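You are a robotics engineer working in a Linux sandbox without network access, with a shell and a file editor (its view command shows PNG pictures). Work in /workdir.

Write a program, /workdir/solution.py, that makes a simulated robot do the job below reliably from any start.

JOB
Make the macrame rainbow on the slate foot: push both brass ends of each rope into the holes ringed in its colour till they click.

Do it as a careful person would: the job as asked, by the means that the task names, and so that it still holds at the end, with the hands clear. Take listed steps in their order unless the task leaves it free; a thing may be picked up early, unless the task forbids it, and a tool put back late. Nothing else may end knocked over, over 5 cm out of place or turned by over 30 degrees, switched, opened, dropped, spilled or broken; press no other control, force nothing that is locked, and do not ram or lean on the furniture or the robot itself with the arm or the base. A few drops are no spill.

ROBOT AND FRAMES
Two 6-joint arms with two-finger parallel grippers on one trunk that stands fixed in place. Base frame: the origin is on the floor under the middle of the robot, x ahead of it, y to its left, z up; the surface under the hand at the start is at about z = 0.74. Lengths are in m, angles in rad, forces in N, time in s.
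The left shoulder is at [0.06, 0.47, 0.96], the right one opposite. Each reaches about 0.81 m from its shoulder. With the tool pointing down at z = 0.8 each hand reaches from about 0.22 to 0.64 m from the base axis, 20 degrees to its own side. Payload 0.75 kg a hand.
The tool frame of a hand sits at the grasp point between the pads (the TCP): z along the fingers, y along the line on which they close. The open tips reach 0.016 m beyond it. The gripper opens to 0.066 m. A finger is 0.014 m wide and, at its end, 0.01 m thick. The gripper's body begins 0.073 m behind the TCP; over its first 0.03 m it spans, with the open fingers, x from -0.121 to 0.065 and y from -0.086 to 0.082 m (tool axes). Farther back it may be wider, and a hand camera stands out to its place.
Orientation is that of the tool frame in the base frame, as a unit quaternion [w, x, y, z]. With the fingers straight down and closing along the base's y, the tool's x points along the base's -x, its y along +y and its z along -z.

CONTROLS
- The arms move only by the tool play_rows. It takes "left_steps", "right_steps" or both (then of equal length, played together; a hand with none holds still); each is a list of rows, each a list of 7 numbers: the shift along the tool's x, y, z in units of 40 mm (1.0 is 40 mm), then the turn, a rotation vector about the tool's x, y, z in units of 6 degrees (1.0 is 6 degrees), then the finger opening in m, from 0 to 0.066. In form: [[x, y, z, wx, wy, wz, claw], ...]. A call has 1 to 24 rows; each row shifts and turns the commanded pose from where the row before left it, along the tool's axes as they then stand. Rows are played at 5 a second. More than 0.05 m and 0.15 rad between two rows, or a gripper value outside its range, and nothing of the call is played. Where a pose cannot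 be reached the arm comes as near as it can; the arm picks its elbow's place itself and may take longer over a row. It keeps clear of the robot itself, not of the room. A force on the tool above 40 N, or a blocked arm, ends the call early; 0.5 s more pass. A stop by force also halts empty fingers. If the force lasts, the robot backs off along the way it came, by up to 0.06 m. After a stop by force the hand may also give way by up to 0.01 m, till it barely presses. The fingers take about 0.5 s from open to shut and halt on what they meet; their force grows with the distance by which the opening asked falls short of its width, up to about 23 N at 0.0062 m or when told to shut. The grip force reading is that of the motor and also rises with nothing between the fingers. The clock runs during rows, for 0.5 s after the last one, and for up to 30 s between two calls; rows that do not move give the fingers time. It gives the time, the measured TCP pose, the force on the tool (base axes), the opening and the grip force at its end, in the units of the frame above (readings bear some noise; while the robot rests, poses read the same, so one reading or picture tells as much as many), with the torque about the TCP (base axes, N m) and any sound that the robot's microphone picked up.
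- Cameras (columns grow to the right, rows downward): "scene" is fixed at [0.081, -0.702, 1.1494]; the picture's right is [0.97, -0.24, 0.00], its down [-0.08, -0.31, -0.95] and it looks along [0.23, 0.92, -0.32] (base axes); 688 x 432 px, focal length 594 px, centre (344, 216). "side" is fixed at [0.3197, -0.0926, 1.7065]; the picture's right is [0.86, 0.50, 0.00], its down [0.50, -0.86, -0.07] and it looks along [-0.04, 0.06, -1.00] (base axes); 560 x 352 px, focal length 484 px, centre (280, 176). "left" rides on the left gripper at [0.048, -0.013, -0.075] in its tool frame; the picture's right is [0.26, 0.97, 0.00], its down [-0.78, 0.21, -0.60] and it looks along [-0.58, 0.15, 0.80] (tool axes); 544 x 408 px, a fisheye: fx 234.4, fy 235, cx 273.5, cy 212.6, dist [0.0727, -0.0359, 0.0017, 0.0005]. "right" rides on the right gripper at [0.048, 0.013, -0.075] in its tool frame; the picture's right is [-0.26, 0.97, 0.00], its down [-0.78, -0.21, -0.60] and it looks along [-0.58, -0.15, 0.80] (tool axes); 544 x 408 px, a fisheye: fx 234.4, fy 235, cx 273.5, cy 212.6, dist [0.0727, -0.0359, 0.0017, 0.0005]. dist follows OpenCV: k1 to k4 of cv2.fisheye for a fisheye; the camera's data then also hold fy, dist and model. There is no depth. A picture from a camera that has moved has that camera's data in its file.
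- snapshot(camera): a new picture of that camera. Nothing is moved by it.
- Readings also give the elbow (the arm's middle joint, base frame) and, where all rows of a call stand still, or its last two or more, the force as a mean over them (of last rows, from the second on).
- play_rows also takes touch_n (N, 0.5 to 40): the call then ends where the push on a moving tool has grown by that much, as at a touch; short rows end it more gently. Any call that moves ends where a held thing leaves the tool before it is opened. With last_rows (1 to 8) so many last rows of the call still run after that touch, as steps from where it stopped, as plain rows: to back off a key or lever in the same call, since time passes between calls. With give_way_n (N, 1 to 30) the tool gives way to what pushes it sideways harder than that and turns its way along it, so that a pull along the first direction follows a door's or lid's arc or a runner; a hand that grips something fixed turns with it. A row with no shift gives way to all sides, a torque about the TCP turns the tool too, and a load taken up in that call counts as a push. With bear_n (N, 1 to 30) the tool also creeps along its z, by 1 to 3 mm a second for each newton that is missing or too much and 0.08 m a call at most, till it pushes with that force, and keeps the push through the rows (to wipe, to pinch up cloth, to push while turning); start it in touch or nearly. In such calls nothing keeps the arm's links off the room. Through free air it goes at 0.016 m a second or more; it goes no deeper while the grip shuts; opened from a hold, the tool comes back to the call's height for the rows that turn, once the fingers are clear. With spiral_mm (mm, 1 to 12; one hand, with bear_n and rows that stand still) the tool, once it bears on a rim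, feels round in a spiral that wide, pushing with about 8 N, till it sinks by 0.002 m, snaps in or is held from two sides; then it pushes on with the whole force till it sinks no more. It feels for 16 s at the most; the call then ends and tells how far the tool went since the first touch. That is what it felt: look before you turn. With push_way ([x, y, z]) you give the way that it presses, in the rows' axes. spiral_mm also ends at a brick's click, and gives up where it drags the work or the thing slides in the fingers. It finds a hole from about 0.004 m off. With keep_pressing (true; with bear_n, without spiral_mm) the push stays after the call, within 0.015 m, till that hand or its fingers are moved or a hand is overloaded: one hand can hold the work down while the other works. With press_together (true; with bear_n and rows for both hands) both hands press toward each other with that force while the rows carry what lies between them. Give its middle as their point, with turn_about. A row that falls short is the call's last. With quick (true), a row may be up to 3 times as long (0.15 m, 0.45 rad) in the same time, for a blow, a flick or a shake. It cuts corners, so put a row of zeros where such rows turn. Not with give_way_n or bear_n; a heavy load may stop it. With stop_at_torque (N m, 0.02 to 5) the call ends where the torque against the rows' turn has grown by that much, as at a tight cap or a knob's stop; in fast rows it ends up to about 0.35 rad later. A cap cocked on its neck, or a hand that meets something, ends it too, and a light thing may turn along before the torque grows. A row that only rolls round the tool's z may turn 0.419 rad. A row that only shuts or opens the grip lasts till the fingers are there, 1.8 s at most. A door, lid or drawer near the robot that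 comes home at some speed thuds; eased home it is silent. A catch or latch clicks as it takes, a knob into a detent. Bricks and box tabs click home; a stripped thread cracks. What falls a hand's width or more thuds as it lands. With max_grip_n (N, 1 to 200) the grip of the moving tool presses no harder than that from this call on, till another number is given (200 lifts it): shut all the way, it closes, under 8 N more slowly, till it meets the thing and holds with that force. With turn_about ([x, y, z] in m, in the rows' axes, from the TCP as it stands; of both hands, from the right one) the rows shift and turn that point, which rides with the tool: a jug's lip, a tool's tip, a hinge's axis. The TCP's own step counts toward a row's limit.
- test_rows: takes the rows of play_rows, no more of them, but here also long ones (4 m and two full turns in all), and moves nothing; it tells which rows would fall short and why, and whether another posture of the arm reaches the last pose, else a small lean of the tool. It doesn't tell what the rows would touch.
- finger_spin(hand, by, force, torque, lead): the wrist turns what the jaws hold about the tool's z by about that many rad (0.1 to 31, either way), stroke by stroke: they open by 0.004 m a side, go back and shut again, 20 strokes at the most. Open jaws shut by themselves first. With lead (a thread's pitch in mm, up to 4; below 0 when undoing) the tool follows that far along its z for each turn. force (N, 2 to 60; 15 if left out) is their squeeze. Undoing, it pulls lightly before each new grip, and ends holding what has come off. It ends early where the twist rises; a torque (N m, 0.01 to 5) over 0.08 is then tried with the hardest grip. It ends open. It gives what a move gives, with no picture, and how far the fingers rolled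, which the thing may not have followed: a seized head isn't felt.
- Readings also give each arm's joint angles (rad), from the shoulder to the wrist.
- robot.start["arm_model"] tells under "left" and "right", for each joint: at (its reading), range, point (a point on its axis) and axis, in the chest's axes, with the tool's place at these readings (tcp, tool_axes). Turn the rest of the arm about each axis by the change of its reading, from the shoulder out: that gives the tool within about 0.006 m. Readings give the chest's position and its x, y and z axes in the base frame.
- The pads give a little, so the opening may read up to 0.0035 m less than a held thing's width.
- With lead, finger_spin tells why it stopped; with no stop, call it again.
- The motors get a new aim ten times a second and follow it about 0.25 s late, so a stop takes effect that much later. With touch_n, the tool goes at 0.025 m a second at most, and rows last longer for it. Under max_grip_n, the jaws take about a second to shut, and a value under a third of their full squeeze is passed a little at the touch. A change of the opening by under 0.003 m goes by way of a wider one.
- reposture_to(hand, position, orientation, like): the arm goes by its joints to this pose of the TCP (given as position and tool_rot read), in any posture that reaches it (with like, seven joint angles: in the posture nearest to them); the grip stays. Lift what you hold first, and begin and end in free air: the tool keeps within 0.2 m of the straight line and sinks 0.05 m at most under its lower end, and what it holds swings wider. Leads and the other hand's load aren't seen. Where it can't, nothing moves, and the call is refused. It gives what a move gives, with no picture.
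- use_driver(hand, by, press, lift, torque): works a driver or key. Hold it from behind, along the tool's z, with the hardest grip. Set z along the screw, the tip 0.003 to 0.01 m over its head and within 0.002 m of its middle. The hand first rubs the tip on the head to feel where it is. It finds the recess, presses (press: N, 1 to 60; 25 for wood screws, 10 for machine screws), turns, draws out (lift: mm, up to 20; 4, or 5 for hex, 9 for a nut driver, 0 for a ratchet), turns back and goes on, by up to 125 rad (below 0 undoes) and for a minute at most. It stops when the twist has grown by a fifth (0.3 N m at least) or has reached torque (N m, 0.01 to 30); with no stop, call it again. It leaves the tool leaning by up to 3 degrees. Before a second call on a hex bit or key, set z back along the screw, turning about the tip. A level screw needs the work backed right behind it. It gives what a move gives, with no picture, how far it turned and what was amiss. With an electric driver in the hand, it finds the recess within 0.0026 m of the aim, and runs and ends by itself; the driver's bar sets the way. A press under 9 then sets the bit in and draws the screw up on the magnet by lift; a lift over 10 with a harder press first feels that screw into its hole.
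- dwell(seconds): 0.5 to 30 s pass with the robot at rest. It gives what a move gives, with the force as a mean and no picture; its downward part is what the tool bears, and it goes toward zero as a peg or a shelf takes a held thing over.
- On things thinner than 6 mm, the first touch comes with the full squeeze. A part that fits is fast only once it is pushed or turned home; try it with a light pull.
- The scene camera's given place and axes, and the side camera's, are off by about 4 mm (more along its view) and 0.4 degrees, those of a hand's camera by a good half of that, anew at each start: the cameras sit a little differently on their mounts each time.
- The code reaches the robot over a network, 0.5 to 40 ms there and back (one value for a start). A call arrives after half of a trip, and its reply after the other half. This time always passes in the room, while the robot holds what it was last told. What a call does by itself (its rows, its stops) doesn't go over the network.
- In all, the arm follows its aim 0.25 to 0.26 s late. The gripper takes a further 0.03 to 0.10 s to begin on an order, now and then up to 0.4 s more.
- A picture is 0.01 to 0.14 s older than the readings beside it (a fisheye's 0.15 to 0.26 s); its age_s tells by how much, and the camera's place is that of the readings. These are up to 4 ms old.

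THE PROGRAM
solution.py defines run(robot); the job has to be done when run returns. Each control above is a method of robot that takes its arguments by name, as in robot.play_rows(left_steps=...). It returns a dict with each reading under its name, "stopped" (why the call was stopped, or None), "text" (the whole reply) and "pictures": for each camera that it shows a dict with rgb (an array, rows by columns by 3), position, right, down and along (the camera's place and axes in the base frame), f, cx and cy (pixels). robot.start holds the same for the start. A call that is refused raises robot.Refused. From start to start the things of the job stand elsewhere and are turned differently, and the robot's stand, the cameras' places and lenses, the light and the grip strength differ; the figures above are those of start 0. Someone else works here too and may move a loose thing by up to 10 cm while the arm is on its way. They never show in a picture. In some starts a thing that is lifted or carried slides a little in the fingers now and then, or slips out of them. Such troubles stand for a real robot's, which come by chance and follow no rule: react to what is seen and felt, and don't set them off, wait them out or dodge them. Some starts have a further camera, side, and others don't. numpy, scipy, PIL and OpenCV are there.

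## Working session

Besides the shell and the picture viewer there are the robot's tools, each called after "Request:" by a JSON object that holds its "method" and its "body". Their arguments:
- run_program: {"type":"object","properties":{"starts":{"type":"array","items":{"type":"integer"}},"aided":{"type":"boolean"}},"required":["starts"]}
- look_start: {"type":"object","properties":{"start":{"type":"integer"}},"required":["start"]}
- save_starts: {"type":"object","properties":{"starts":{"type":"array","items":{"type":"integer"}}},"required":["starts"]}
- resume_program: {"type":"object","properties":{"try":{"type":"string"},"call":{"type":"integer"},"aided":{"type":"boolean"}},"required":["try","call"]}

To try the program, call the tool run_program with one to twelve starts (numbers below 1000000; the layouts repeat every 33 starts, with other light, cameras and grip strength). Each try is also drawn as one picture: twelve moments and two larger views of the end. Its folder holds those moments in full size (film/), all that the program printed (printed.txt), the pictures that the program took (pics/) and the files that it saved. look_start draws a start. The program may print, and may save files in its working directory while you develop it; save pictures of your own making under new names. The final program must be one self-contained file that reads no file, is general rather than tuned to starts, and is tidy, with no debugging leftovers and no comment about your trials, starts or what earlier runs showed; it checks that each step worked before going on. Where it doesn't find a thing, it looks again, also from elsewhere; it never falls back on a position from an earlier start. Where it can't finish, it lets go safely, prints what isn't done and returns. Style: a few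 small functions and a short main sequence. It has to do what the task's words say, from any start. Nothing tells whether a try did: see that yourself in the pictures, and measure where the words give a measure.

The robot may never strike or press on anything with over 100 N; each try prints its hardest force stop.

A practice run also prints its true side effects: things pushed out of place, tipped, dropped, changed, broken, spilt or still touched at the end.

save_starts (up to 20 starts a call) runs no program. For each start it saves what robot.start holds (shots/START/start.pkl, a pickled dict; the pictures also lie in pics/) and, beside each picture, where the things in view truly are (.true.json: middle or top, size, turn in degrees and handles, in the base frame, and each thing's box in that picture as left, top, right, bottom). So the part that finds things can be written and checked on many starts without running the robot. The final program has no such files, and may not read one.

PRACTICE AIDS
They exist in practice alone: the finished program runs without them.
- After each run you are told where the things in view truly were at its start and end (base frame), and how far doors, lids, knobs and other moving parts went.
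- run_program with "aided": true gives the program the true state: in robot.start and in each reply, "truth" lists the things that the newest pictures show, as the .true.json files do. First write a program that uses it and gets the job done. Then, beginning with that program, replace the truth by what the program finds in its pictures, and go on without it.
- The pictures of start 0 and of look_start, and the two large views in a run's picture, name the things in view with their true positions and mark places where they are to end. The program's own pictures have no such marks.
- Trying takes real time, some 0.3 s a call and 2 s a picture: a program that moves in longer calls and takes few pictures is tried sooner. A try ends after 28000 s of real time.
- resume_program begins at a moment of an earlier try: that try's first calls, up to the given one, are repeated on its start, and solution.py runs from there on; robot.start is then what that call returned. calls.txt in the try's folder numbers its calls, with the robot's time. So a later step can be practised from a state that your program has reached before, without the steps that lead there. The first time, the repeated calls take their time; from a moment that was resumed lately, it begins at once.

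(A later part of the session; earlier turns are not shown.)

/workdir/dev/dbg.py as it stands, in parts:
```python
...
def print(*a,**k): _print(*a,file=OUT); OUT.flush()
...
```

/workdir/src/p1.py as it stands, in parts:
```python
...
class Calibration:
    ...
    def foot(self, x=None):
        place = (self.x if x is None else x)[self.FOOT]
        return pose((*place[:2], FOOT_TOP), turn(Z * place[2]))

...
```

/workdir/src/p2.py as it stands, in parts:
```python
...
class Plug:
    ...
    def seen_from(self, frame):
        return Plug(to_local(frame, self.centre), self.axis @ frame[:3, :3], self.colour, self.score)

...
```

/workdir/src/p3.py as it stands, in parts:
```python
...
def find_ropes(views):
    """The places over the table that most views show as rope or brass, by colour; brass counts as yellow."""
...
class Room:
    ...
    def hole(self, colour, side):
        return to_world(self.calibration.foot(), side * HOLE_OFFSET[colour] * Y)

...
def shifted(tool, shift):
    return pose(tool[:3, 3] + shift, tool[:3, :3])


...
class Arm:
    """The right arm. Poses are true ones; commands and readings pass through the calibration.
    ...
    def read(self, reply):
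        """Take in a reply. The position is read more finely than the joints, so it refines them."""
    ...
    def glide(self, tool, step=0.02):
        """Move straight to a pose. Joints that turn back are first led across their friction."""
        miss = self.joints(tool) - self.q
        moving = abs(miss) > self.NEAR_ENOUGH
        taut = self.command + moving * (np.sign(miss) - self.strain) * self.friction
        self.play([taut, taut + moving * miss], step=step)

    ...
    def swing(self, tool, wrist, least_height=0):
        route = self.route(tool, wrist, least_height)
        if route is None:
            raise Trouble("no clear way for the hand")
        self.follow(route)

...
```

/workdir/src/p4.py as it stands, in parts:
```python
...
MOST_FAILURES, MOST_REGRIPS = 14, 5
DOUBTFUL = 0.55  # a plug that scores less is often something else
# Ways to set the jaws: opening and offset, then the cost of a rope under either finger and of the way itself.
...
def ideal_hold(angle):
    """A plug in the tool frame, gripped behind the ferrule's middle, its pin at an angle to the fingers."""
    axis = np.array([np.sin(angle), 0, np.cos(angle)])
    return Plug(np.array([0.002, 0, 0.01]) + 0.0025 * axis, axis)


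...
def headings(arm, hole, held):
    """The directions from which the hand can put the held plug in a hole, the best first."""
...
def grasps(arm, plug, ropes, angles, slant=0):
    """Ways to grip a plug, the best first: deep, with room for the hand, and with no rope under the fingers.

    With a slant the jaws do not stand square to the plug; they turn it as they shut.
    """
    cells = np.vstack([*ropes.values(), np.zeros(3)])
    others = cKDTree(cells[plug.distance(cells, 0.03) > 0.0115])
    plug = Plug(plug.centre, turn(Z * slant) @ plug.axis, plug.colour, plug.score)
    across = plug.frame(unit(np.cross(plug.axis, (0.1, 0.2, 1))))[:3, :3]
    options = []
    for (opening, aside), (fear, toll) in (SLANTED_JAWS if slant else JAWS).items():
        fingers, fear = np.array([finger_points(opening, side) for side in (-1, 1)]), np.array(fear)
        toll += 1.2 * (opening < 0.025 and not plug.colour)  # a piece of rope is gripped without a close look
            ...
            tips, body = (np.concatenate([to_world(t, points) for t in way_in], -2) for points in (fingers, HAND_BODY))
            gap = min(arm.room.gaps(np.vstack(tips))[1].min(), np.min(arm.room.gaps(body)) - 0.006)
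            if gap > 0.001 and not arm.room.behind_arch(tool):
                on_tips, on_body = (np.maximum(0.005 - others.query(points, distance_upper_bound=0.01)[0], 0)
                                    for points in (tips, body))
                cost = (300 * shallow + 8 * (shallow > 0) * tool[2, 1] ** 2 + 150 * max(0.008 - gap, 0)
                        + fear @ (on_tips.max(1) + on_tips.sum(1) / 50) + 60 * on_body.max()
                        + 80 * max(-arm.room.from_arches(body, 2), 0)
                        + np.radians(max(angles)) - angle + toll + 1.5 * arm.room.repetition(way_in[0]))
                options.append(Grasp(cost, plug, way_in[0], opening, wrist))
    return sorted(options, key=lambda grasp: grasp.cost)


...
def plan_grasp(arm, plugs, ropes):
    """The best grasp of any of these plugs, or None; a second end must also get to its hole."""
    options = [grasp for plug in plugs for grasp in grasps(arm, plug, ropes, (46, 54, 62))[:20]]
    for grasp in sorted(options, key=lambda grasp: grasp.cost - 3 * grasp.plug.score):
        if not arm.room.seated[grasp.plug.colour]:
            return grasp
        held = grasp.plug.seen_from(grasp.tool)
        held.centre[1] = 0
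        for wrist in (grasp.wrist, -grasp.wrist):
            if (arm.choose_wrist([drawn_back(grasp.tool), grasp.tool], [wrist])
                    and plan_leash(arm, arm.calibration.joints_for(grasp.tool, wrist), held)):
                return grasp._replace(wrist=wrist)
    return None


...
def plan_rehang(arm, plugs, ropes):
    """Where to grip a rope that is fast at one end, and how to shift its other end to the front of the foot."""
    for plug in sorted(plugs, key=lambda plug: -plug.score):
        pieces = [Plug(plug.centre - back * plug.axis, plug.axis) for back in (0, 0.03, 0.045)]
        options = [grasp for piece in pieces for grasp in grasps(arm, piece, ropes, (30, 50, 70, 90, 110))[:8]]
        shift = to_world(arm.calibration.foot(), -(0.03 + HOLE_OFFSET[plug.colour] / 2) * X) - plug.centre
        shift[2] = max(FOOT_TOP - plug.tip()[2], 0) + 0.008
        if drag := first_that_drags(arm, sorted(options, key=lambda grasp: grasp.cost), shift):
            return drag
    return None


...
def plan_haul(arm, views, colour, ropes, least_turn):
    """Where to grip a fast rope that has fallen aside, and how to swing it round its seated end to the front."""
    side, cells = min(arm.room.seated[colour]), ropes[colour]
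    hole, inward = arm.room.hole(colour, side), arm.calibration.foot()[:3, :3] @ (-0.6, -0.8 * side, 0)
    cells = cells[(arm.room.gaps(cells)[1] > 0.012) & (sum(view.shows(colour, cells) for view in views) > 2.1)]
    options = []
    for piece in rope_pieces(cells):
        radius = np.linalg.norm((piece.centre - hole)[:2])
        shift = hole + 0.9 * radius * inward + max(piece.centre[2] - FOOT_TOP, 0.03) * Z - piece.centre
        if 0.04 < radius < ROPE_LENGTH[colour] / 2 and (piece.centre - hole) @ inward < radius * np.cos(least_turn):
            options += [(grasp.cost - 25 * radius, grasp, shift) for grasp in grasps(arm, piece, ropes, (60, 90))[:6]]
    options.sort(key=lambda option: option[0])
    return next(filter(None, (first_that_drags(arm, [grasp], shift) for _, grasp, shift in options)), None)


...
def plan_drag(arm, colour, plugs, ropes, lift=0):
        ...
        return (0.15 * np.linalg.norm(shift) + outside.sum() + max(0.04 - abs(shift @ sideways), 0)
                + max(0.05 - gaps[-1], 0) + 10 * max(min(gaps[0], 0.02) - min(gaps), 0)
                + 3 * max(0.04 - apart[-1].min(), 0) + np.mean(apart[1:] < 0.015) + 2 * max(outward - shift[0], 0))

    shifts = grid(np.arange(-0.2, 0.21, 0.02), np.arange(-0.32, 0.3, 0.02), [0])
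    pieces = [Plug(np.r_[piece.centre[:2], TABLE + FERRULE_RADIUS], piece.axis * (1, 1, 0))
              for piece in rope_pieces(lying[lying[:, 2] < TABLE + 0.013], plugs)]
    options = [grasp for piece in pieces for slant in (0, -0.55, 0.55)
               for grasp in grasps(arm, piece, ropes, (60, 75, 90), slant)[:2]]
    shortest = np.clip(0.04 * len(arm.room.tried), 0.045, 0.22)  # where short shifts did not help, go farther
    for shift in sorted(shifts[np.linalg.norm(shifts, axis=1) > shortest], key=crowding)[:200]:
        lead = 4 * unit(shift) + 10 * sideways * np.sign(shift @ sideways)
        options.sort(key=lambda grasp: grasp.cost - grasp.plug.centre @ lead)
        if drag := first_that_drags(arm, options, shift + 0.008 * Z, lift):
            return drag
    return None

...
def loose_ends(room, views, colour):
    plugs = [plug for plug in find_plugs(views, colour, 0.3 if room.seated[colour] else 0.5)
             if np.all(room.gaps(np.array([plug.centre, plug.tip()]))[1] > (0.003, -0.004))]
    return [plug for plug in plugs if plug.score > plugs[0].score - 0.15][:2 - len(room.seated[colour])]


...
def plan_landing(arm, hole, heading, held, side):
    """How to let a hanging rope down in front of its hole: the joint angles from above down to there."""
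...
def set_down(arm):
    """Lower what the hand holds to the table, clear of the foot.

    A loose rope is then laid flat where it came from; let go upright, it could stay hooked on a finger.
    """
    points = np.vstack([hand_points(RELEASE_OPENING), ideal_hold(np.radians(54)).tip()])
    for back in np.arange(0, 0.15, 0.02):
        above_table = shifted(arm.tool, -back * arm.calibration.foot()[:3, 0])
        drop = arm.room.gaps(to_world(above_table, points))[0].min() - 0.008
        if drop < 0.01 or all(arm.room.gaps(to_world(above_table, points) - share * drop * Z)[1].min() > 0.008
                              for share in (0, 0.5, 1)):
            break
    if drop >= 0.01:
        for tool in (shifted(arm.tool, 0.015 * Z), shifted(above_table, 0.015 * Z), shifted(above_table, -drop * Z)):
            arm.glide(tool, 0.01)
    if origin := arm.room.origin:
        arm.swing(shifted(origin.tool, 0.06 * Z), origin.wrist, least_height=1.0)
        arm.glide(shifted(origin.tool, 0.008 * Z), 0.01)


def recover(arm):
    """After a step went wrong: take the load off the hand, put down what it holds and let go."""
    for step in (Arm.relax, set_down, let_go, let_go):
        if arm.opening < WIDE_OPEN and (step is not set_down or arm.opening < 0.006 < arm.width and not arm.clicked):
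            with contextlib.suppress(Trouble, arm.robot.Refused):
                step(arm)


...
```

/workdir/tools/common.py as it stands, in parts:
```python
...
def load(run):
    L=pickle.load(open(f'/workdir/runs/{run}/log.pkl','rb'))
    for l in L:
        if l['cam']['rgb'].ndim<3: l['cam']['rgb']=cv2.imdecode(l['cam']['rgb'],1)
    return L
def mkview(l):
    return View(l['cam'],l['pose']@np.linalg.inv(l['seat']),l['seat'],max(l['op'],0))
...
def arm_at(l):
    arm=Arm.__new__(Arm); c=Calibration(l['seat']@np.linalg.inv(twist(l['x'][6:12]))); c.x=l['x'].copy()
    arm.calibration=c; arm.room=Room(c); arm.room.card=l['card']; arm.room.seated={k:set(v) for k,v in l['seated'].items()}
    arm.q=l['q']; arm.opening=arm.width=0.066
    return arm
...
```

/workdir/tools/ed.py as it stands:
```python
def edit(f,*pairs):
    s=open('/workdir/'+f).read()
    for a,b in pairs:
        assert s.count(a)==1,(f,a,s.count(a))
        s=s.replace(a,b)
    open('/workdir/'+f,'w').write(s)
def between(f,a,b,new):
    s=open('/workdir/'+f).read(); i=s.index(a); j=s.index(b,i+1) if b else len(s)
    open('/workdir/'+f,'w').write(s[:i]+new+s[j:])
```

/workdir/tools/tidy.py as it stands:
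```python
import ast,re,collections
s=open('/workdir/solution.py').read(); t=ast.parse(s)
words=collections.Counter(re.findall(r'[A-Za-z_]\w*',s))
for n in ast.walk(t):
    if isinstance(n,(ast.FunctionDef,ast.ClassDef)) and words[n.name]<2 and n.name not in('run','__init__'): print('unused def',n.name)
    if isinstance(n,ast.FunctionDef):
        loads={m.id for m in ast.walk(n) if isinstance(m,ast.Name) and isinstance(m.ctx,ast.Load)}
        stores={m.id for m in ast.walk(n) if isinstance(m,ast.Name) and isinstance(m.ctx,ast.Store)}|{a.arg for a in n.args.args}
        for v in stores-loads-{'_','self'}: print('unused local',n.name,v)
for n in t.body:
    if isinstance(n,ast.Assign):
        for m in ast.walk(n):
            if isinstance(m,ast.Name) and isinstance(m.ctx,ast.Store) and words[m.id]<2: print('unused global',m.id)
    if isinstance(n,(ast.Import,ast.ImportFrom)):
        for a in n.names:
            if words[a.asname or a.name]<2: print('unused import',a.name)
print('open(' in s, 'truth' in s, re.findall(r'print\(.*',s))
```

```bash
cd /workdir; cat > /tmp/e3.py <<'E'
exec(open('/workdir/tools/ed.py').read())
edit('src/p4.py',
('''    With a slant the jaws do not stand square to the plug; they turn it as they shut.
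''','''    The first of the angles between pin and fingers is preferred.
    With a slant the jaws do not stand square to the plug; they turn it as they shut.
'''),
('''                        + np.radians(max(angles)) - angle + toll''','''                        + abs(angle - np.radians(angles[0])) + toll'''),
('''    """The best grasp of any of these plugs, or None; a second end must also get to its hole."""
    options = [grasp for plug in plugs for grasp in grasps(arm, plug, ropes, (46, 54, 62))[:20]]
''','''    """The best grasp of any of these plugs, or None; a second end must also get to its hole.

    The short blue rope needs steep fingers, or its other end gets wedged between them and the foot.
    """
    options = []
    for plug in plugs:
        steep = plug.colour == "blue" and not arm.room.seated["blue"]
        options += grasps(arm, plug, ropes, STEEP if steep else (62, 54, 46))[:20]
'''),
('(30, 50, 70, 90, 110)','(110, 90, 70, 50, 30)'),('ropes, (60, 90))','ropes, (90, 60))'),('(60, 75, 90)','(90, 75, 60)'),
('''    """Lower what the hand holds to the table, clear of the foot.

    A loose rope is then laid flat where it came from; let go upright, it could stay hooked on a finger.
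    """
''','''    """Take what the hand holds clear of the foot and lower it to the table.

    A loose rope is laid flat where it came from; let go upright, it could stay hooked on a finger.
    """
    origin, arm.room.origin = arm.room.origin, None
'''),
('''    if drop >= 0.01:
        for tool in (shifted(arm.tool, 0.015 * Z), shifted(above_table, 0.015 * Z), shifted(above_table, -drop * Z)):
            arm.glide(tool, 0.01)
    if origin := arm.room.origin:
        arm.swing(shifted(origin.tool, 0.06 * Z), origin.wrist, least_height=1.0)
        arm.glide(shifted(origin.tool, 0.008 * Z), 0.01)
''','''    if drop < 0.01:
        return
    arm.glide(shifted(arm.tool, 0.015 * Z), 0.01)
    arm.glide(shifted(above_table, 0.015 * Z), 0.01)
    if origin:
        arm.swing(shifted(origin.tool, 0.06 * Z), origin.wrist, least_height=1.0)
    arm.glide(shifted(origin.tool, 0.008 * Z) if origin else shifted(above_table, -drop * Z), 0.01)
'''),
('(Arm.relax, set_down, let_go, let_go)','(Arm.relax, set_down, set_down, let_go, let_go)'),
('DOUBTFUL = 0.55','STEEP = (46, 54)\nDOUBTFUL = 0.55'))
E
python /tmp/e3.py; cat > tools/t85.py <<'E'
exec(open('/workdir/tools/common.py').read())
from multiprocessing import Pool
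def one(run):
    global STEEP
    L=pickle.load(open(f'/workdir/runs/{run}/log.pkl','rb'))
    c=[i for i,l in enumerate(L) if 'survey' in l and [len(s) for s in l['seated'].values()]==[2,2,0]]
    if not c: return
    l=L[c[0]]
    for i in l['survey']: L[i]['cam']['rgb']=cv2.imdecode(L[i]['cam']['rgb'],1)
    views=[mkview(L[i]) for i in l['survey']]; arm=arm_at(l)
    ends=loose_ends(arm.room,views,'blue'); ropes=find_ropes(views); out=run
    for STEEP in ((62,54,46),(46,54,62),(46,54),(46,)):
        g=plan_grasp(arm,ends,ropes)
        if g is None: out+=' | none     '; continue
        h=g.plug.seen_from(g.tool); out+=' | %.2f a%.0f op%.0f'%(g.cost,np.degrees(np.arctan2(h.axis[0],h.axis[2])),g.opening*1000)
    h=ideal_hold(np.radians(48)); h.colour='blue'
    for side in (-1,1):
        hs=headings(arm,arm.room.hole('blue',side),h); out+='  n%d %s'%(len(hs),bool(hs) and plan_landing(arm,arm.room.hole('blue',side),hs[0],h,side) is not None)
    print(out,flush=True)
runs=[r.split('/')[-2] for r in sorted(glob.glob('/workdir/runs/06[0-6]*/log.pkl')+glob.glob('/workdir/runs/05[79]*/log.pkl'))]
seen={}
for r in runs: seen[int(r.split('start')[1])%33]=r
with Pool(2) as p: p.map(one,list(seen.values()))
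E
time python tools/t85.py
```

```text
063_start596 | 0.14 a62 op29 | 0.38 a54 op29 | 0.38 a54 op29 | none       n12 True  n11 True
064_start729 | 0.00 a62 op29 | 0.28 a62 op29 | 0.89 a54 op21 | none       n12 True  n10 True
064_start730 | 0.00 a62 op29 | 0.28 a62 op29 | none      | none       n12 True  n9 True
064_start719 | 0.20 a62 op29 | 0.40 a54 op29 | 0.40 a54 op29 | none       n12 True  n9 True
064_start731 | 1.46 a62 op21 | 1.74 a62 op21 | none      | none       n12 True  n11 True
064_start703 | 0.34 a54 op21 | 0.28 a46 op29 | 0.28 a46 op29 | 0.28 a46 op29  n12 True  n11 True
064_start710 | none      | none      | none      | none       n12 True  n11 True
064_start721 | 0.00 a62 op29 | 0.14 a54 op29 | 0.14 a54 op29 | none       n12 True  n12 True
064_start715 | 0.29 a62 op29 | 0.44 a54 op29 | 0.44 a54 op29 | none       n12 True  n11 True
060_start594 | 0.09 a62 op29 | 0.26 a54 op29 | 0.26 a54 op29 | none       n10 True  n12 True
064_start718 | 0.00 a62 op29 | 0.14 a54 op29 | 0.14 a54 op29 | 0.00 a46 op29  n10 True  n6 True
060_start595 | 0.00 a62 op29 | 0.14 a54 op29 | 0.14 a54 op29 | none       n12 True  n11 True
066_start732 | 0.00 a62 op29 | 0.14 a54 op29 | 0.14 a54 op29 | 1.02 a46 op29  n11 True  n6 True
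066_start735 | 0.14 a54 op29 | 0.14 a54 op29 | 0.14 a54 op29 | none       n12 True  n8 True
066_start733 | 0.45 a62 op21 | 0.73 a62 op21 | 0.77 a54 op21 | none       n12 True  n11 True
063_start605 | 0.38 a62 op21 | 0.60 a54 op21 | 0.60 a54 op21 | 0.64 a46 op21  n12 True  n12 True
066_start734 | 0.12 a62 op29 | 0.27 a54 op29 | 0.27 a54 op29 | none       n12 True  n12 True
061_start606 | 0.83 a62 op21 | 1.11 a62 op21 | 1.25 a54 op21 | none       n12 True  n11 True
064_start706 | 1.46 a62 op20 | 1.74 a62 op20 | none      | none       n12 True  n10 True
064_start709 | 0.15 a62 op29 | 0.43 a62 op29 | 0.52 a54 op21 | none       n12 True  n6 True
064_start712 | 0.43 a62 op21 | 0.63 a54 op21 | 0.63 a54 op21 | none       n12 True  n11 True
061_start608 | 1.94 a62 op21 | 2.22 a62 op21 | none      | none       n12 True  n8 True
063_start609 | 0.41 a62 op21 | 0.69 a62 op21 | 1.45 a54 op21 | none       n12 True  n6 True
real	0m59.523s
user	1m49.963s
sys	0m1.206s
```

```bash
cd /workdir; cat > /tmp/e4.py <<'E'
exec(open('/workdir/tools/ed.py').read())
edit('src/p4.py',('STEEP = (46, 54)\n',''),('STEEP if steep','(46, 54, 62) if steep'),
('The short blue rope needs steep fingers, or its other end gets wedged between them and the foot.','The short blue rope goes in best with steep fingers; flat ones can wedge its other end against the foot.'))
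E
python /tmp/e4.py; cat src/p?.py > solution.py; awk 'length>120' solution.py; python tools/tidy.py; python -m py_compile solution.py && cp solution.py final_073.py && cp -r src src_bak_073; diff final_068.py solution.py | head -170
```

```text
False False ['print(f"{job[0]} rope: {trouble}")', 'print(f"Not done: {2 - len(sides)} end(s) of the {colour} rope are not plugged in.")', 'print(f"Not done: an end of the {colour} rope stands in its hole but has not clicked.")']
720c720
<     tried since the last plug went home.
---
>     tried since the last plug went home, and `origin` the grasp by which a loose rope was last lifted.
724c724
<         self.calibration, self.card, self.unsure, self.tried = calibration, None, None, []
---
>         self.calibration, self.card, self.unsure, self.origin, self.tried = calibration, None, None, None, []
730c730
<         self.unsure, self.tried = None, []
---
>         self.unsure, self.origin, self.tried = None, None, []
1070a1071
>     The first of the angles between pin and fingers is preferred.
1097c1098
<                         + np.radians(max(angles)) - angle + toll + 1.5 * arm.room.repetition(way_in[0]))
---
>                         + abs(angle - np.radians(angles[0])) + toll + 1.5 * arm.room.repetition(way_in[0]))
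1136,1137c1137,1144
<     """The best grasp of any of these plugs, or None; a second end must also get to its hole."""
<     options = [grasp for plug in plugs for grasp in grasps(arm, plug, ropes, (46, 54, 62))[:20]]
---
>     """The best grasp of any of these plugs, or None; a second end must also get to its hole.
> 
>     The short blue rope goes in best with steep fingers; flat ones can wedge its other end against the foot.
>     """
>     options = []
>     for plug in plugs:
>         steep = plug.colour == "blue" and not arm.room.seated["blue"]
>         options += grasps(arm, plug, ropes, (46, 54, 62) if steep else (62, 54, 46))[:20]
1176c1183
<         options = [grasp for piece in pieces for grasp in grasps(arm, piece, ropes, (30, 50, 70, 90, 110))[:8]]
---
>         options = [grasp for piece in pieces for grasp in grasps(arm, piece, ropes, (110, 90, 70, 50, 30))[:8]]
1184,1186c1191,1193
< def rope_pieces(cells, plugs):
<     """The ends and short pieces of a rope on the table, each facing both ways, in the form of plugs."""
<     lines = [(plug.centre[:2], plug.axis[:2]) for plug in plugs]
---
> def rope_pieces(cells, plugs=()):
>     """The ends and short pieces of a rope, each facing both ways, in the form of plugs."""
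>     lines = [(plug.centre, plug.axis) for plug in plugs]
1188c1195
<         centre = cells[near, :2].mean(0)
---
>         centre = cells[near].mean(0)
1190,1192c1197,1221
<             lines.append((centre, np.linalg.svd(cells[near, :2] - centre)[2][0]))
<     return [Plug(np.r_[centre, TABLE + FERRULE_RADIUS], np.r_[way * axis, 0])
<             for centre, axis in lines for way in (1, -1)]
---
>             lines.append((centre, np.linalg.svd(cells[near] - centre)[2][0]))
>     return [Plug(centre, way * axis) for centre, axis in lines for way in (1, -1)]
> 
> 
> def plan_haul(arm, views, colour, ropes, least_turn):
>     """Where to grip a fast rope that has fallen aside, and how to swing it round its seated end to the front."""
>     side, cells = min(arm.room.seated[colour]), ropes[colour]
>     hole, inward = arm.room.hole(colour, side), arm.calibration.foot()[:3, :3] @ (-0.6, -0.8 * side, 0)
>     cells = cells[(arm.room.gaps(cells)[1] > 0.012) & (sum(view.shows(colour, cells) for view in views) > 2.1)]
>     options = []
>     for piece in rope_pieces(cells):
>         radius = np.linalg.norm((piece.centre - hole)[:2])
>         shift = hole + 0.9 * radius * inward + max(piece.centre[2] - FOOT_TOP, 0.03) * Z - piece.centre
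>         if 0.04 < radius < ROPE_LENGTH[colour] / 2 and (piece.centre - hole) @ inward < radius * np.cos(least_turn):
>             options += [(grasp.cost - 25 * radius, grasp, shift) for grasp in grasps(arm, piece, ropes, (90, 60))[:6]]
>     options.sort(key=lambda option: option[0])
>     return next(filter(None, (first_that_drags(arm, [grasp], shift) for _, grasp, shift in options)), None)
> 
> 
> def plan_fetch(arm, views, colour, plugs, ropes):
>     """How to bring the loose end of a fast rope to the front: by that end if it is well seen, else by the rope."""
>     sure = [plug for plug in plugs if plug.score > DOUBTFUL]
>     guessed = plugs[len(sure):] + hidden_ends(arm.room, views, colour, ropes[colour])
>     return (plan_rehang(arm, sure, ropes) or plan_haul(arm, views, colour, ropes, 1.3)
>             or plan_rehang(arm, guessed, ropes) or plan_haul(arm, views, colour, ropes, 0.7))
1220c1249,1250
<     pieces = rope_pieces(lying[lying[:, 2] < TABLE + 0.013], plugs)
---
>     pieces = [Plug(np.r_[piece.centre[:2], TABLE + FERRULE_RADIUS], piece.axis * (1, 1, 0))
>               for piece in rope_pieces(lying[lying[:, 2] < TABLE + 0.013], plugs)]
1222c1252
<                for grasp in grasps(arm, piece, ropes, (60, 75, 90), slant)[:2]]
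---
>                for grasp in grasps(arm, piece, ropes, (90, 75, 60), slant)[:2]]
1488a1519,1526
> def turned_aside(arm, held, side, heading):
>     """A heading that takes the fingers away from the rope's loose end, which may be caught under them."""
>     hole = arm.room.hole(held.colour, side)
>     options = [option for option in headings(arm, hole, held)[:9]
>                if arm.choose_wrist([arm.tool, over_hole(hole, option, held, -0.014)], [arm.wrist])]
>     return min([heading, *options], key=lambda option: side * option)
> 
> 
1491a1530,1531
>         if misses == 2 and not arm.room.seated[held.colour]:
>             heading = turned_aside(arm, held, side, heading)
1535c1575,1579
<     """Lower what the hand holds to the table, clear of the foot."""
---
>     """Take what the hand holds clear of the foot and lower it to the table.
> 
>     A loose rope is laid flat where it came from; let go upright, it could stay hooked on a finger.
>     """
>     origin, arm.room.origin = arm.room.origin, None
1543,1545c1587,1593
<     if drop >= 0.01:
<         for tool in (shifted(arm.tool, 0.015 * Z), shifted(above_table, 0.015 * Z), shifted(above_table, -drop * Z)):
<             arm.glide(tool, 0.01)
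---
>     if drop < 0.01:
>         return
>     arm.glide(shifted(arm.tool, 0.015 * Z), 0.01)
>     arm.glide(shifted(above_table, 0.015 * Z), 0.01)
>     if origin:
>         arm.swing(shifted(origin.tool, 0.06 * Z), origin.wrist, least_height=1.0)
>     arm.glide(shifted(origin.tool, 0.008 * Z) if origin else shifted(above_table, -drop * Z), 0.01)
1550c1598
<     for step in (Arm.relax, set_down, let_go, let_go):
---
>     for step in (Arm.relax, set_down, set_down, let_go, let_go):
1585,1586c1633
<             drag = (plan_rehang(arm, plugs + hidden_ends(arm.room, views, colour, ropes[colour]), ropes) if fast
<                     else plan_drag(arm, colour, plugs, ropes))
---
>             drag = plan_fetch(arm, views, colour, plugs, ropes) if fast else plan_drag(arm, colour, plugs, ropes)
1599c1646
<     arm.clicked, arm.room.regrips = False, 0
---
>     arm.clicked, arm.room.regrips, arm.room.origin = False, 0, None
1606a1654
>         arm.room.origin = grasp
```

Request:
{"method": "run_program", "body": {"starts": [836,837,838,839,840,841,842,843,844,853,861,862]}}

```text
start 836: the program ran to its end; ended at 767 s after 637 calls; force stops 0; side effects: none; picture: runs/073_start836/film.png
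truly, at the start (base frame, m): blue rope middle [0.368, -0.187, 0.747]; blue rope brass end middle [0.407, -0.137, 0.748], turned -16.0 degrees; blue rope brass end middle [0.369, -0.123, 0.748], turned -22.0 degrees; yellow rope middle [0.343, -0.065, 0.747]; yellow rope brass end middle [0.353, 0.019, 0.748], turned -20.0 degrees; yellow rope brass end middle [0.391, 0.006, 0.748], turned -20.0 degrees; red rope middle [0.275, -0.155, 0.747]; red rope brass end middle [0.244, -0.055, 0.748], turned 8.0 degrees; red rope brass end middle [0.283, -0.05, 0.748], turned -174.0 degrees; white cord middle [0.616, -0.288, 0.741]; rainbow picture card middle [0.514, 0.127, 0.803], turned -81.0 degrees; slate rainbow foot middle [0.506, -0.17, 0.756], turned -110.0 degrees; maroon cord middle [0.616, -0.002, 0.741]; red tea towel middle [0.491, -0.754, 0.756]
truly, at the end (base frame, m): blue rope middle [0.505, -0.17, 0.838]; blue rope brass end middle [0.517, -0.137, 0.778], turned 172.0 degrees; blue rope brass end middle [0.493, -0.204, 0.778], turned 157.0 degrees; yellow rope middle [0.507, -0.172, 0.858]; yellow rope brass end middle [0.483, -0.23, 0.778], turned -15.0 degrees; yellow rope brass end middle [0.527, -0.11, 0.778], turned -43.0 degrees; red rope middle [0.513, -0.173, 0.877]; red rope brass end middle [0.474, -0.256, 0.778], turned -16.0 degrees; red rope brass end middle [0.536, -0.084, 0.778], turned -35.0 degrees; white cord middle [0.616, -0.288, 0.741]; slate rainbow foot middle [0.505, -0.17, 0.756], turned -110.0 degrees; red tea towel middle [0.491, -0.754, 0.756]
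red rope: something is in the fingers' way
yellow rope: the fingers closed on nothing, or on the wrong thing

start 837: the program ran to its end; ended at 506 s after 440 calls; force stops 0; side effects: none; picture: runs/073_start837/film.png
truly, at the start (base frame, m): blue rope middle [0.368, -0.184, 0.747]; blue rope brass end middle [0.337, -0.129, 0.748], turned 10.0 degrees; blue rope brass end middle [0.376, -0.121, 0.748], turned -167.0 degrees; yellow rope middle [0.339, -0.016, 0.747]; yellow rope brass end middle [0.294, 0.055, 0.748], turned 4.0 degrees; yellow rope brass end middle [0.331, 0.068, 0.748], turned -158.0 degrees; red rope middle [0.271, -0.068, 0.747]; red rope brass end middle [0.213, 0.019, 0.748], turned 25.0 degrees; red rope brass end middle [0.249, 0.035, 0.748], turned -157.0 degrees; rainbow picture card middle [0.445, 0.134, 0.803], turned -100.0 degrees; slate rainbow foot middle [0.467, -0.13, 0.756], turned -98.0 degrees; maroon cord middle [0.616, 0.048, 0.741]; white cord middle [0.616, -0.238, 0.741]
truly, at the end (base frame, m): blue rope middle [0.465, -0.132, 0.838]; blue rope brass end middle [0.459, -0.166, 0.778], turned -12.0 degrees; blue rope brass end middle [0.47, -0.096, 0.778], turned -13.0 degrees; yellow rope middle [0.465, -0.131, 0.858]; yellow rope brass end middle [0.454, -0.194, 0.778], turned -6.0 degrees; yellow rope brass end middle [0.475, -0.068, 0.778], turned 3.0 degrees; red rope middle [0.475, -0.132, 0.876]; red rope brass end middle [0.45, -0.221, 0.778], turned 32.0 degrees; red rope brass end middle [0.479, -0.041, 0.778], turned 1.0 degrees; slate rainbow foot middle [0.465, -0.131, 0.756], turned -99.0 degrees; white cord middle [0.616, -0.238, 0.741]

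start 838: the program ran to its end; ended at 761 s after 602 calls; force stops 0; side effects: none; picture: runs/073_start838/film.png
truly, at the start (base frame, m): blue rope middle [0.382, -0.002, 0.747]; blue rope brass end middle [0.338, 0.044, 0.748], turned 24.0 degrees; blue rope brass end middle [0.374, 0.061, 0.748], turned -154.0 degrees; yellow rope middle [0.291, -0.096, 0.747]; yellow rope brass end middle [0.284, -0.012, 0.748], turned -18.0 degrees; yellow rope brass end middle [0.323, -0.017, 0.748], turned 175.0 degrees; red rope middle [0.198, -0.035, 0.747]; red rope brass end middle [0.217, 0.069, 0.748], turned -19.0 degrees; red rope brass end middle [0.254, 0.054, 0.748], turned 158.0 degrees; slate rainbow foot middle [0.46, -0.059, 0.756], turned -84.0 degrees; rainbow picture card middle [0.464, 0.206, 0.803], turned -94.0 degrees; white cord middle [0.616, -0.238, 0.741]
truly, at the end (base frame, m): blue rope middle [0.46, -0.059, 0.838]; blue rope brass end middle [0.463, -0.094, 0.778], turned 5.0 degrees; blue rope brass end middle [0.456, -0.023, 0.778], turned 6.0 degrees; yellow rope middle [0.461, -0.058, 0.858]; yellow rope brass end middle [0.465, -0.122, 0.778], turned 6.0 degrees; yellow rope brass end middle [0.453, 0.005, 0.778], turned 7.0 degrees; red rope middle [0.467, -0.058, 0.877]; red rope brass end middle [0.468, -0.149, 0.778], turned 7.0 degrees; red rope brass end middle [0.451, 0.033, 0.779], turned -14.0 degrees; slate rainbow foot middle [0.459, -0.058, 0.756], turned -85.0 degrees; white cord middle [0.616, -0.238, 0.741]; rainbow picture card middle [0.464, 0.206, 0.803], turned -94.0 degrees
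red rope: the fingers closed on nothing, or on the wrong thing

start 839: the program ran to its end; ended at 713 s after 586 calls; force stops 0; side effects: none; picture: runs/073_start839/film.png
truly, at the start (base frame, m): blue rope middle [0.414, -0.094, 0.747]; blue rope brass end middle [0.367, -0.051, 0.748], turned 28.0 degrees; blue rope brass end middle [0.402, -0.032, 0.748], turned -150.0 degrees; yellow rope middle [0.269, -0.061, 0.747]; yellow rope brass end middle [0.276, 0.023, 0.748], turned -29.0 degrees; yellow rope brass end middle [0.314, 0.01, 0.748], turned 163.0 degrees; red rope middle [0.251, -0.22, 0.747]; red rope brass end middle [0.19, -0.135, 0.748], turned 27.0 degrees; red rope brass end middle [0.226, -0.118, 0.748], turned -156.0 degrees; slate rainbow foot middle [0.49, -0.135, 0.756], turned -88.0 degrees; rainbow picture card middle [0.406, 0.171, 0.803], turned -102.0 degrees; white cord middle [0.616, -0.238, 0.741]
truly, at the end (base frame, m): blue rope middle [0.478, -0.134, 0.838]; blue rope brass end middle [0.475, -0.169, 0.778], turned -3.0 degrees; blue rope brass end middle [0.479, -0.098, 0.778], turned 1.0 degrees; yellow rope middle [0.478, -0.133, 0.858]; yellow rope brass end middle [0.474, -0.197, 0.778], turned 1.0 degrees; yellow rope brass end middle [0.481, -0.07, 0.778], turned 3.0 degrees; red rope middle [0.488, -0.134, 0.877]; red rope brass end middle [0.472, -0.225, 0.779], turned 26.0 degrees; red rope brass end middle [0.483, -0.042, 0.779], turned -5.0 degrees; slate rainbow foot middle [0.477, -0.134, 0.756], turned -94.0 degrees; white cord middle [0.616, -0.238, 0.741]; rainbow picture card middle [0.406, 0.171, 0.803], turned -102.0 degrees
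red rope: out of reach
yellow rope: the arm fell short: stopped in row 8 (right hand): the held thing left the tool; the commanded pose is now the measured one

start 840: the program ran to its end; ended at 673 s after 546 calls; force stops 0; side effects: none; picture: runs/073_start840/film.png
truly, at the start (base frame, m): blue rope middle [0.319, -0.036, 0.747]; blue rope brass end middle [0.335, 0.026, 0.748], turned -127.0 degrees; blue rope brass end middle [0.369, 0.004, 0.748], turned 148.0 degrees; yellow rope middle [0.364, -0.129, 0.76]; yellow rope brass end middle [0.385, -0.202, 0.749], turned -34.0 degrees; yellow rope brass end middle [0.426, -0.184, 0.749], turned -20.0 degrees; red rope middle [0.278, -0.047, 0.758]; red rope brass end middle [0.193, 0.016, 0.748], turned 38.0 degrees; red rope brass end middle [0.223, 0.044, 0.749], turned -4.0 degrees; rainbow picture card middle [0.506, 0.149, 0.803], turned -87.0 degrees; slate rainbow foot middle [0.493, -0.115, 0.756], turned -78.0 degrees; maroon cord middle [0.616, 0.048, 0.741]
truly, at the end (base frame, m): blue rope middle [0.492, -0.117, 0.838]; blue rope brass end middle [0.496, -0.152, 0.778], turned 2.0 degrees; blue rope brass end middle [0.483, -0.082, 0.778], turned 6.0 degrees; yellow rope middle [0.511, -0.106, 0.85]; yellow rope brass end middle [0.478, -0.054, 0.778], turned 176.0 degrees; yellow rope brass end middle [0.501, -0.179, 0.779], turned -167.0 degrees; red rope middle [0.495, -0.117, 0.875]; red rope brass end middle [0.506, -0.207, 0.778], turned 12.0 degrees; red rope brass end middle [0.473, -0.027, 0.778], turned -16.0 degrees; slate rainbow foot middle [0.49, -0.117, 0.756], turned -79.0 degrees

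start 841: the program ran to its end; ended at 801 s after 647 calls; force stops 0; side effects: none; picture: runs/073_start841/film.png
truly, at the start (base frame, m): blue rope middle [0.325, -0.173, 0.747]; blue rope brass end middle [0.345, -0.113, 0.748], turned -38.0 degrees; blue rope brass end middle [0.377, -0.136, 0.748], turned 145.0 degrees; yellow rope middle [0.321, -0.066, 0.747]; yellow rope brass end middle [0.347, 0.014, 0.748], turned -41.0 degrees; yellow rope brass end middle [0.381, -0.006, 0.748], turned 152.0 degrees; red rope middle [0.15, -0.105, 0.743]; red rope brass end middle [0.194, -0.01, 0.748], turned -113.0 degrees; red rope brass end middle [0.227, -0.033, 0.748], turned 144.0 degrees; rainbow picture card middle [0.475, 0.197, 0.803], turned -84.0 degrees; slate rainbow foot middle [0.5, -0.063, 0.756], turned -76.0 degrees; white cord middle [0.616, -0.238, 0.741]; maroon cord middle [0.616, 0.048, 0.741]
truly, at the end (base frame, m): blue rope middle [0.497, -0.065, 0.838]; blue rope brass end middle [0.506, -0.099, 0.778], turned 14.0 degrees; blue rope brass end middle [0.489, -0.03, 0.778], turned 41.0 degrees; yellow rope middle [0.5, -0.064, 0.858]; yellow rope brass end middle [0.512, -0.126, 0.778], turned 18.0 degrees; yellow rope brass end middle [0.483, -0.002, 0.778], turned 14.0 degrees; red rope middle [0.511, -0.061, 0.875]; red rope brass end middle [0.519, -0.153, 0.778], turned 45.0 degrees; red rope brass end middle [0.476, 0.025, 0.778], turned 13.0 degrees; white cord middle [0.616, -0.238, 0.741]; slate rainbow foot middle [0.497, -0.064, 0.756], turned -77.0 degrees; rainbow picture card middle [0.475, 0.197, 0.803], turned -84.0 degrees
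red rope: the grip is too shallow
red rope: something is in the fingers' way

start 842: the program ran to its end; ended at 1065 s after 861 calls; force stops 0; side effects: none; picture: runs/073_start842/film.png
truly, at the start (base frame, m): blue rope middle [0.316, 0.078, 0.747]; blue rope brass end middle [0.315, 0.012, 0.749], turned -35.0 degrees; blue rope brass end middle [0.264, 0.036, 0.748], turned -34.0 degrees; yellow rope middle [0.313, -0.015, 0.747]; yellow rope brass end middle [0.313, 0.068, 0.748], turned -10.0 degrees; yellow rope brass end middle [0.355, 0.06, 0.748], turned -93.0 degrees; red rope middle [0.262, -0.108, 0.747]; red rope brass end middle [0.188, -0.033, 0.748], turned 36.0 degrees; red rope brass end middle [0.221, -0.01, 0.748], turned -148.0 degrees; slate rainbow foot middle [0.475, -0.072, 0.756], turned -92.0 degrees; rainbow picture card middle [0.475, 0.193, 0.803], turned -60.0 degrees; white cord middle [0.616, -0.188, 0.741]
truly, at the end (base frame, m): blue rope middle [0.471, -0.071, 0.838]; blue rope brass end middle [0.476, -0.036, 0.778], turned 173.0 degrees; blue rope brass end middle [0.471, -0.107, 0.778], turned 172.0 degrees; yellow rope middle [0.475, -0.076, 0.858]; yellow rope brass end middle [0.469, -0.135, 0.778], turned -1.0 degrees; yellow rope brass end middle [0.478, -0.008, 0.78], turned 0.0 degrees; red rope middle [0.488, -0.073, 0.876]; red rope brass end middle [0.467, -0.163, 0.778], turned 29.0 degrees; red rope brass end middle [0.48, 0.02, 0.779], turned -16.0 degrees; slate rainbow foot middle [0.474, -0.071, 0.756], turned -94.0 degrees; white cord middle [0.616, -0.188, 0.741]; rainbow picture card middle [0.475, 0.193, 0.803], turned -60.0 degrees
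yellow rope: the plug is hidden, or not where it was seen
yellow rope: the pin sticks in its hole
blue rope: no loose end can be gripped

start 843: the program ran to its end; ended at 588 s after 498 calls; force stops 0; side effects: none; picture: runs/073_start843/film.png
truly, at the start (base frame, m): blue rope middle [0.359, -0.081, 0.747]; blue rope brass end middle [0.343, -0.02, 0.748], turned -5.0 degrees; blue rope brass end middle [0.383, -0.022, 0.748], turned 177.0 degrees; yellow rope middle [0.285, -0.161, 0.747]; yellow rope brass end middle [0.265, -0.079, 0.748], turned -12.0 degrees; yellow rope brass end middle [0.305, -0.079, 0.748], turned -177.0 degrees; red rope middle [0.22, -0.063, 0.747]; red rope brass end middle [0.267, 0.027, 0.748], turned -24.0 degrees; red rope brass end middle [0.303, 0.009, 0.748], turned 154.0 degrees; rainbow picture card middle [0.489, 0.143, 0.803], turned -84.0 degrees; slate rainbow foot middle [0.518, -0.153, 0.756], turned -78.0 degrees; maroon cord middle [0.616, -0.002, 0.741]; white cord middle [0.616, -0.288, 0.741]
truly, at the end (base frame, m): blue rope middle [0.516, -0.154, 0.838]; blue rope brass end middle [0.523, -0.189, 0.778], turned 12.0 degrees; blue rope brass end middle [0.508, -0.119, 0.778], turned 12.0 degrees; yellow rope middle [0.515, -0.155, 0.858]; yellow rope brass end middle [0.528, -0.216, 0.778], turned 7.0 degrees; yellow rope brass end middle [0.502, -0.092, 0.778], turned 14.0 degrees; red rope middle [0.526, -0.16, 0.876]; red rope brass end middle [0.534, -0.243, 0.778], turned 19.0 degrees; red rope brass end middle [0.497, -0.064, 0.778], turned 13.0 degrees; slate rainbow foot middle [0.516, -0.154, 0.756], turned -78.0 degrees; white cord middle [0.616, -0.288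, 0.741]

start 844: the program ran to its end; ended at 681 s after 565 calls; force stops 0; side effects: none; picture: runs/073_start844/film.png
truly, at the start (base frame, m): blue rope middle [0.34, -0.25, 0.747]; blue rope brass end middle [0.358, -0.189, 0.748], turned -36.0 degrees; blue rope brass end middle [0.391, -0.211, 0.748], turned 146.0 degrees; yellow rope middle [0.299, -0.061, 0.747]; yellow rope brass end middle [0.28, 0.023, 0.748], turned -2.0 degrees; yellow rope brass end middle [0.319, 0.021, 0.748], turned 180.0 degrees; red rope middle [0.219, -0.146, 0.747]; red rope brass end middle [0.219, -0.04, 0.748], turned -9.0 degrees; red rope brass end middle [0.258, -0.048, 0.748], turned 169.0 degrees; rainbow picture card middle [0.454, 0.145, 0.803], turned -120.0 degrees; slate rainbow foot middle [0.487, -0.148, 0.756], turned -96.0 degrees; maroon cord middle [0.616, -0.002, 0.741]; white cord middle [0.616, -0.288, 0.741]
truly, at the end (base frame, m): blue rope middle [0.485, -0.15, 0.838]; blue rope brass end middle [0.481, -0.184, 0.778], turned -25.0 degrees; blue rope brass end middle [0.488, -0.114, 0.778], turned -9.0 degrees; yellow rope middle [0.485, -0.147, 0.858]; yellow rope brass end middle [0.477, -0.212, 0.778], turned -4.0 degrees; yellow rope brass end middle [0.491, -0.086, 0.778], turned -2.0 degrees; red rope middle [0.493, -0.15, 0.877]; red rope brass end middle [0.475, -0.24, 0.778], turned -2.0 degrees; red rope brass end middle [0.494, -0.058, 0.778], turned -24.0 degrees; slate rainbow foot middle [0.484, -0.149, 0.756], turned -96.0 degrees; white cord middle [0.616, -0.288, 0.741]

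start 853: the program ran to its end; ended at 929 s after 755 calls; force stops 0; side effects: none; picture: runs/073_start853/film.png
truly, at the start (base frame, m): blue rope middle [0.336, 0.083, 0.762]; blue rope brass end middle [0.324, 0.019, 0.748], turned -174.0 degrees; blue rope brass end middle [0.381, 0.035, 0.749], turned -78.0 degrees; yellow rope middle [0.315, -0.011, 0.747]; yellow rope brass end middle [0.298, 0.075, 0.748], turned -6.0 degrees; yellow rope brass end middle [0.349, 0.069, 0.748], turned -132.0 degrees; red rope middle [0.285, 0.044, 0.755]; red rope brass end middle [0.257, -0.06, 0.748], turned -16.0 degrees; red rope brass end middle [0.2, -0.029, 0.749], turned -55.0 degrees; rainbow picture card middle [0.517, 0.147, 0.803], turned -84.0 degrees; slate rainbow foot middle [0.501, -0.116, 0.756], turned -105.0 degrees; maroon cord middle [0.616, 0.048, 0.741]
truly, at the end (base frame, m): blue rope middle [0.496, -0.114, 0.838]; blue rope brass end middle [0.509, -0.083, 0.779], turned 162.0 degrees; blue rope brass end middle [0.488, -0.152, 0.778], turned 166.0 degrees; yellow rope middle [0.5, -0.118, 0.857]; yellow rope brass end middle [0.48, -0.178, 0.779], turned -17.0 degrees; yellow rope brass end middle [0.517, -0.056, 0.779], turned -18.0 degrees; red rope middle [0.507, -0.122, 0.874]; red rope brass end middle [0.472, -0.205, 0.778], turned 9.0 degrees; red rope brass end middle [0.525, -0.03, 0.778], turned -14.0 degrees; slate rainbow foot middle [0.498, -0.117, 0.756], turned -107.0 degrees
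red rope: something is in the fingers' way
yellow rope: the grip is too shallow

start 861: the program ran to its end; ended at 616 s after 527 calls; force stops 0; side effects: none; picture: runs/073_start861/film.png
truly, at the start (base frame, m): blue rope middle [0.361, -0.104, 0.747]; blue rope brass end middle [0.373, -0.042, 0.748], turned -31.0 degrees; blue rope brass end middle [0.408, -0.061, 0.748], turned 152.0 degrees; yellow rope middle [0.273, -0.009, 0.747]; yellow rope brass end middle [0.284, 0.078, 0.748], turned -107.0 degrees; yellow rope brass end middle [0.321, 0.06, 0.748], turned -135.0 degrees; red rope middle [0.249, -0.322, 0.753]; red rope brass end middle [0.338, -0.266, 0.749], turned -9.0 degrees; red rope brass end middle [0.335, -0.325, 0.749], turned 26.0 degrees; rainbow picture card middle [0.431, 0.202, 0.803], turned -104.0 degrees; slate rainbow foot middle [0.504, -0.08, 0.756], turned -95.0 degrees; maroon cord middle [0.616, 0.048, 0.741]; white cord middle [0.616, -0.238, 0.741]
truly, at the end (base frame, m): blue rope middle [0.504, -0.081, 0.838]; blue rope brass end middle [0.498, -0.116, 0.778], turned -5.0 degrees; blue rope brass end middle [0.506, -0.045, 0.778], turned -16.0 degrees; yellow rope middle [0.504, -0.08, 0.858]; yellow rope brass end middle [0.495, -0.144, 0.778], turned -9.0 degrees; yellow rope brass end middle [0.509, -0.017, 0.778], turned -5.0 degrees; red rope middle [0.528, -0.083, 0.871]; red rope brass end middle [0.512, 0.01, 0.778], turned -176.0 degrees; red rope brass end middle [0.492, -0.172, 0.778], turned -122.0 degrees; white cord middle [0.616, -0.238, 0.741]; slate rainbow foot middle [0.502, -0.081, 0.756], turned -96.0 degrees; rainbow picture card middle [0.431, 0.202,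 0.803], turned -104.0 degrees
yellow rope: no loose end can be gripped

start 862: the program ran to its end; ended at 753 s after 618 calls; force stops 0; side effects: none; picture: runs/073_start862/film.png
truly, at the start (base frame, m): blue rope middle [0.315, -0.069, 0.768]; blue rope brass end middle [0.375, -0.047, 0.749], turned 154.0 degrees; blue rope brass end middle [0.37, -0.103, 0.749], turned 171.0 degrees; yellow rope middle [0.319, -0.085, 0.747]; yellow rope brass end middle [0.296, -0.003, 0.748], turned 1.0 degrees; yellow rope brass end middle [0.338, 0.0, 0.748], turned 86.0 degrees; red rope middle [0.215, -0.076, 0.747]; red rope brass end middle [0.2, 0.029, 0.748], turned -1.0 degrees; red rope brass end middle [0.24, 0.027, 0.748], turned 176.0 degrees; rainbow picture card middle [0.513, 0.193, 0.803], turned -81.0 degrees; slate rainbow foot middle [0.488, -0.061, 0.756], turned -88.0 degrees; white cord middle [0.616, -0.238, 0.741]; maroon cord middle [0.616, 0.048, 0.741]
truly, at the end (base frame, m): blue rope middle [0.485, -0.063, 0.838]; blue rope brass end middle [0.486, -0.098, 0.778], turned 0.0 degrees; blue rope brass end middle [0.485, -0.026, 0.778], turned -1.0 degrees; yellow rope middle [0.487, -0.063, 0.858]; yellow rope brass end middle [0.486, -0.126, 0.778], turned 3.0 degrees; yellow rope brass end middle [0.485, 0.002, 0.778], turned 7.0 degrees; red rope middle [0.496, -0.061, 0.877]; red rope brass end middle [0.487, -0.153, 0.778], turned 28.0 degrees; red rope brass end middle [0.485, 0.03, 0.778], turned -1.0 degrees; slate rainbow foot middle [0.486, -0.062, 0.756], turned -89.0 degrees; white cord middle [0.616, -0.238, 0.741]
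```

```bash
cd /workdir && ls && cmp solution.py final_073.py && wc solution.py && ls -d runs/* 2>/dev/null | tail -5; ls | head -80
```

```text
__pycache__
dev
final_037.py
final_067.py
final_068.py
final_073.py
jam.sh
jam2.sh
jam3.sh
mk.sh
pics
rs.sh
runs
shots
solution.py
src
src_bak_024
src_bak_028
src_bak_029
src_bak_030
src_bak_031
src_bak_032
src_bak_033
src_bak_035
src_bak_036
src_bak_053
src_bak_058
src_bak_059
src_bak_061
src_bak_064
src_bak_067
src_bak_068
src_bak_073
start0
tools
view
 1724 10791 86489 solution.py
runs/073_start843
runs/073_start844
runs/073_start853
runs/073_start861
runs/073_start862
__pycache__
dev
final_037.py
final_067.py
final_068.py
final_073.py
jam.sh
jam2.sh
jam3.sh
mk.sh
pics
rs.sh
runs
shots
solution.py
src
src_bak_024
src_bak_028
src_bak_029
src_bak_030
src_bak_031
src_bak_032
src_bak_033
src_bak_035
src_bak_036
src_bak_053
src_bak_058
src_bak_059
src_bak_061
src_bak_064
src_bak_067
src_bak_068
src_bak_073
start0
tools
view
```

```bash
cd /workdir && cat tools/ends.py; ls -d */073* 2>/dev/null
```

```text
import sys,glob,cv2,numpy as np
ims=[]
for r in sys.argv[2:]:
    fs=sorted(glob.glob(f'/workdir/runs/{r}/pics/*right*.png'),key=lambda f:int(f.split('/')[-1].split('_')[0]))
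    im=cv2.imread(fs[-2])[::-1,::-1].copy()[40:400,60:480].copy()
    cv2.putText(im,r[-3:],(5,20),0,0.7,(0,255,0),2); ims.append(cv2.resize(im,None,fx=float(sys.argv[1]),fy=float(sys.argv[1]),interpolation=cv2.INTER_AREA))
c=min(4,len(ims))
while len(ims)%c: ims.append(0*ims[0])
cv2.imwrite('/workdir/view/a.png',np.vstack([np.hstack(ims[i:i+c]) for i in range(0,len(ims),c)]))
runs/073_start836
runs/073_start837
runs/073_start838
runs/073_start839
runs/073_start840
runs/073_start841
runs/073_start842
runs/073_start843
runs/073_start844
runs/073_start853
runs/073_start861
runs/073_start862
```

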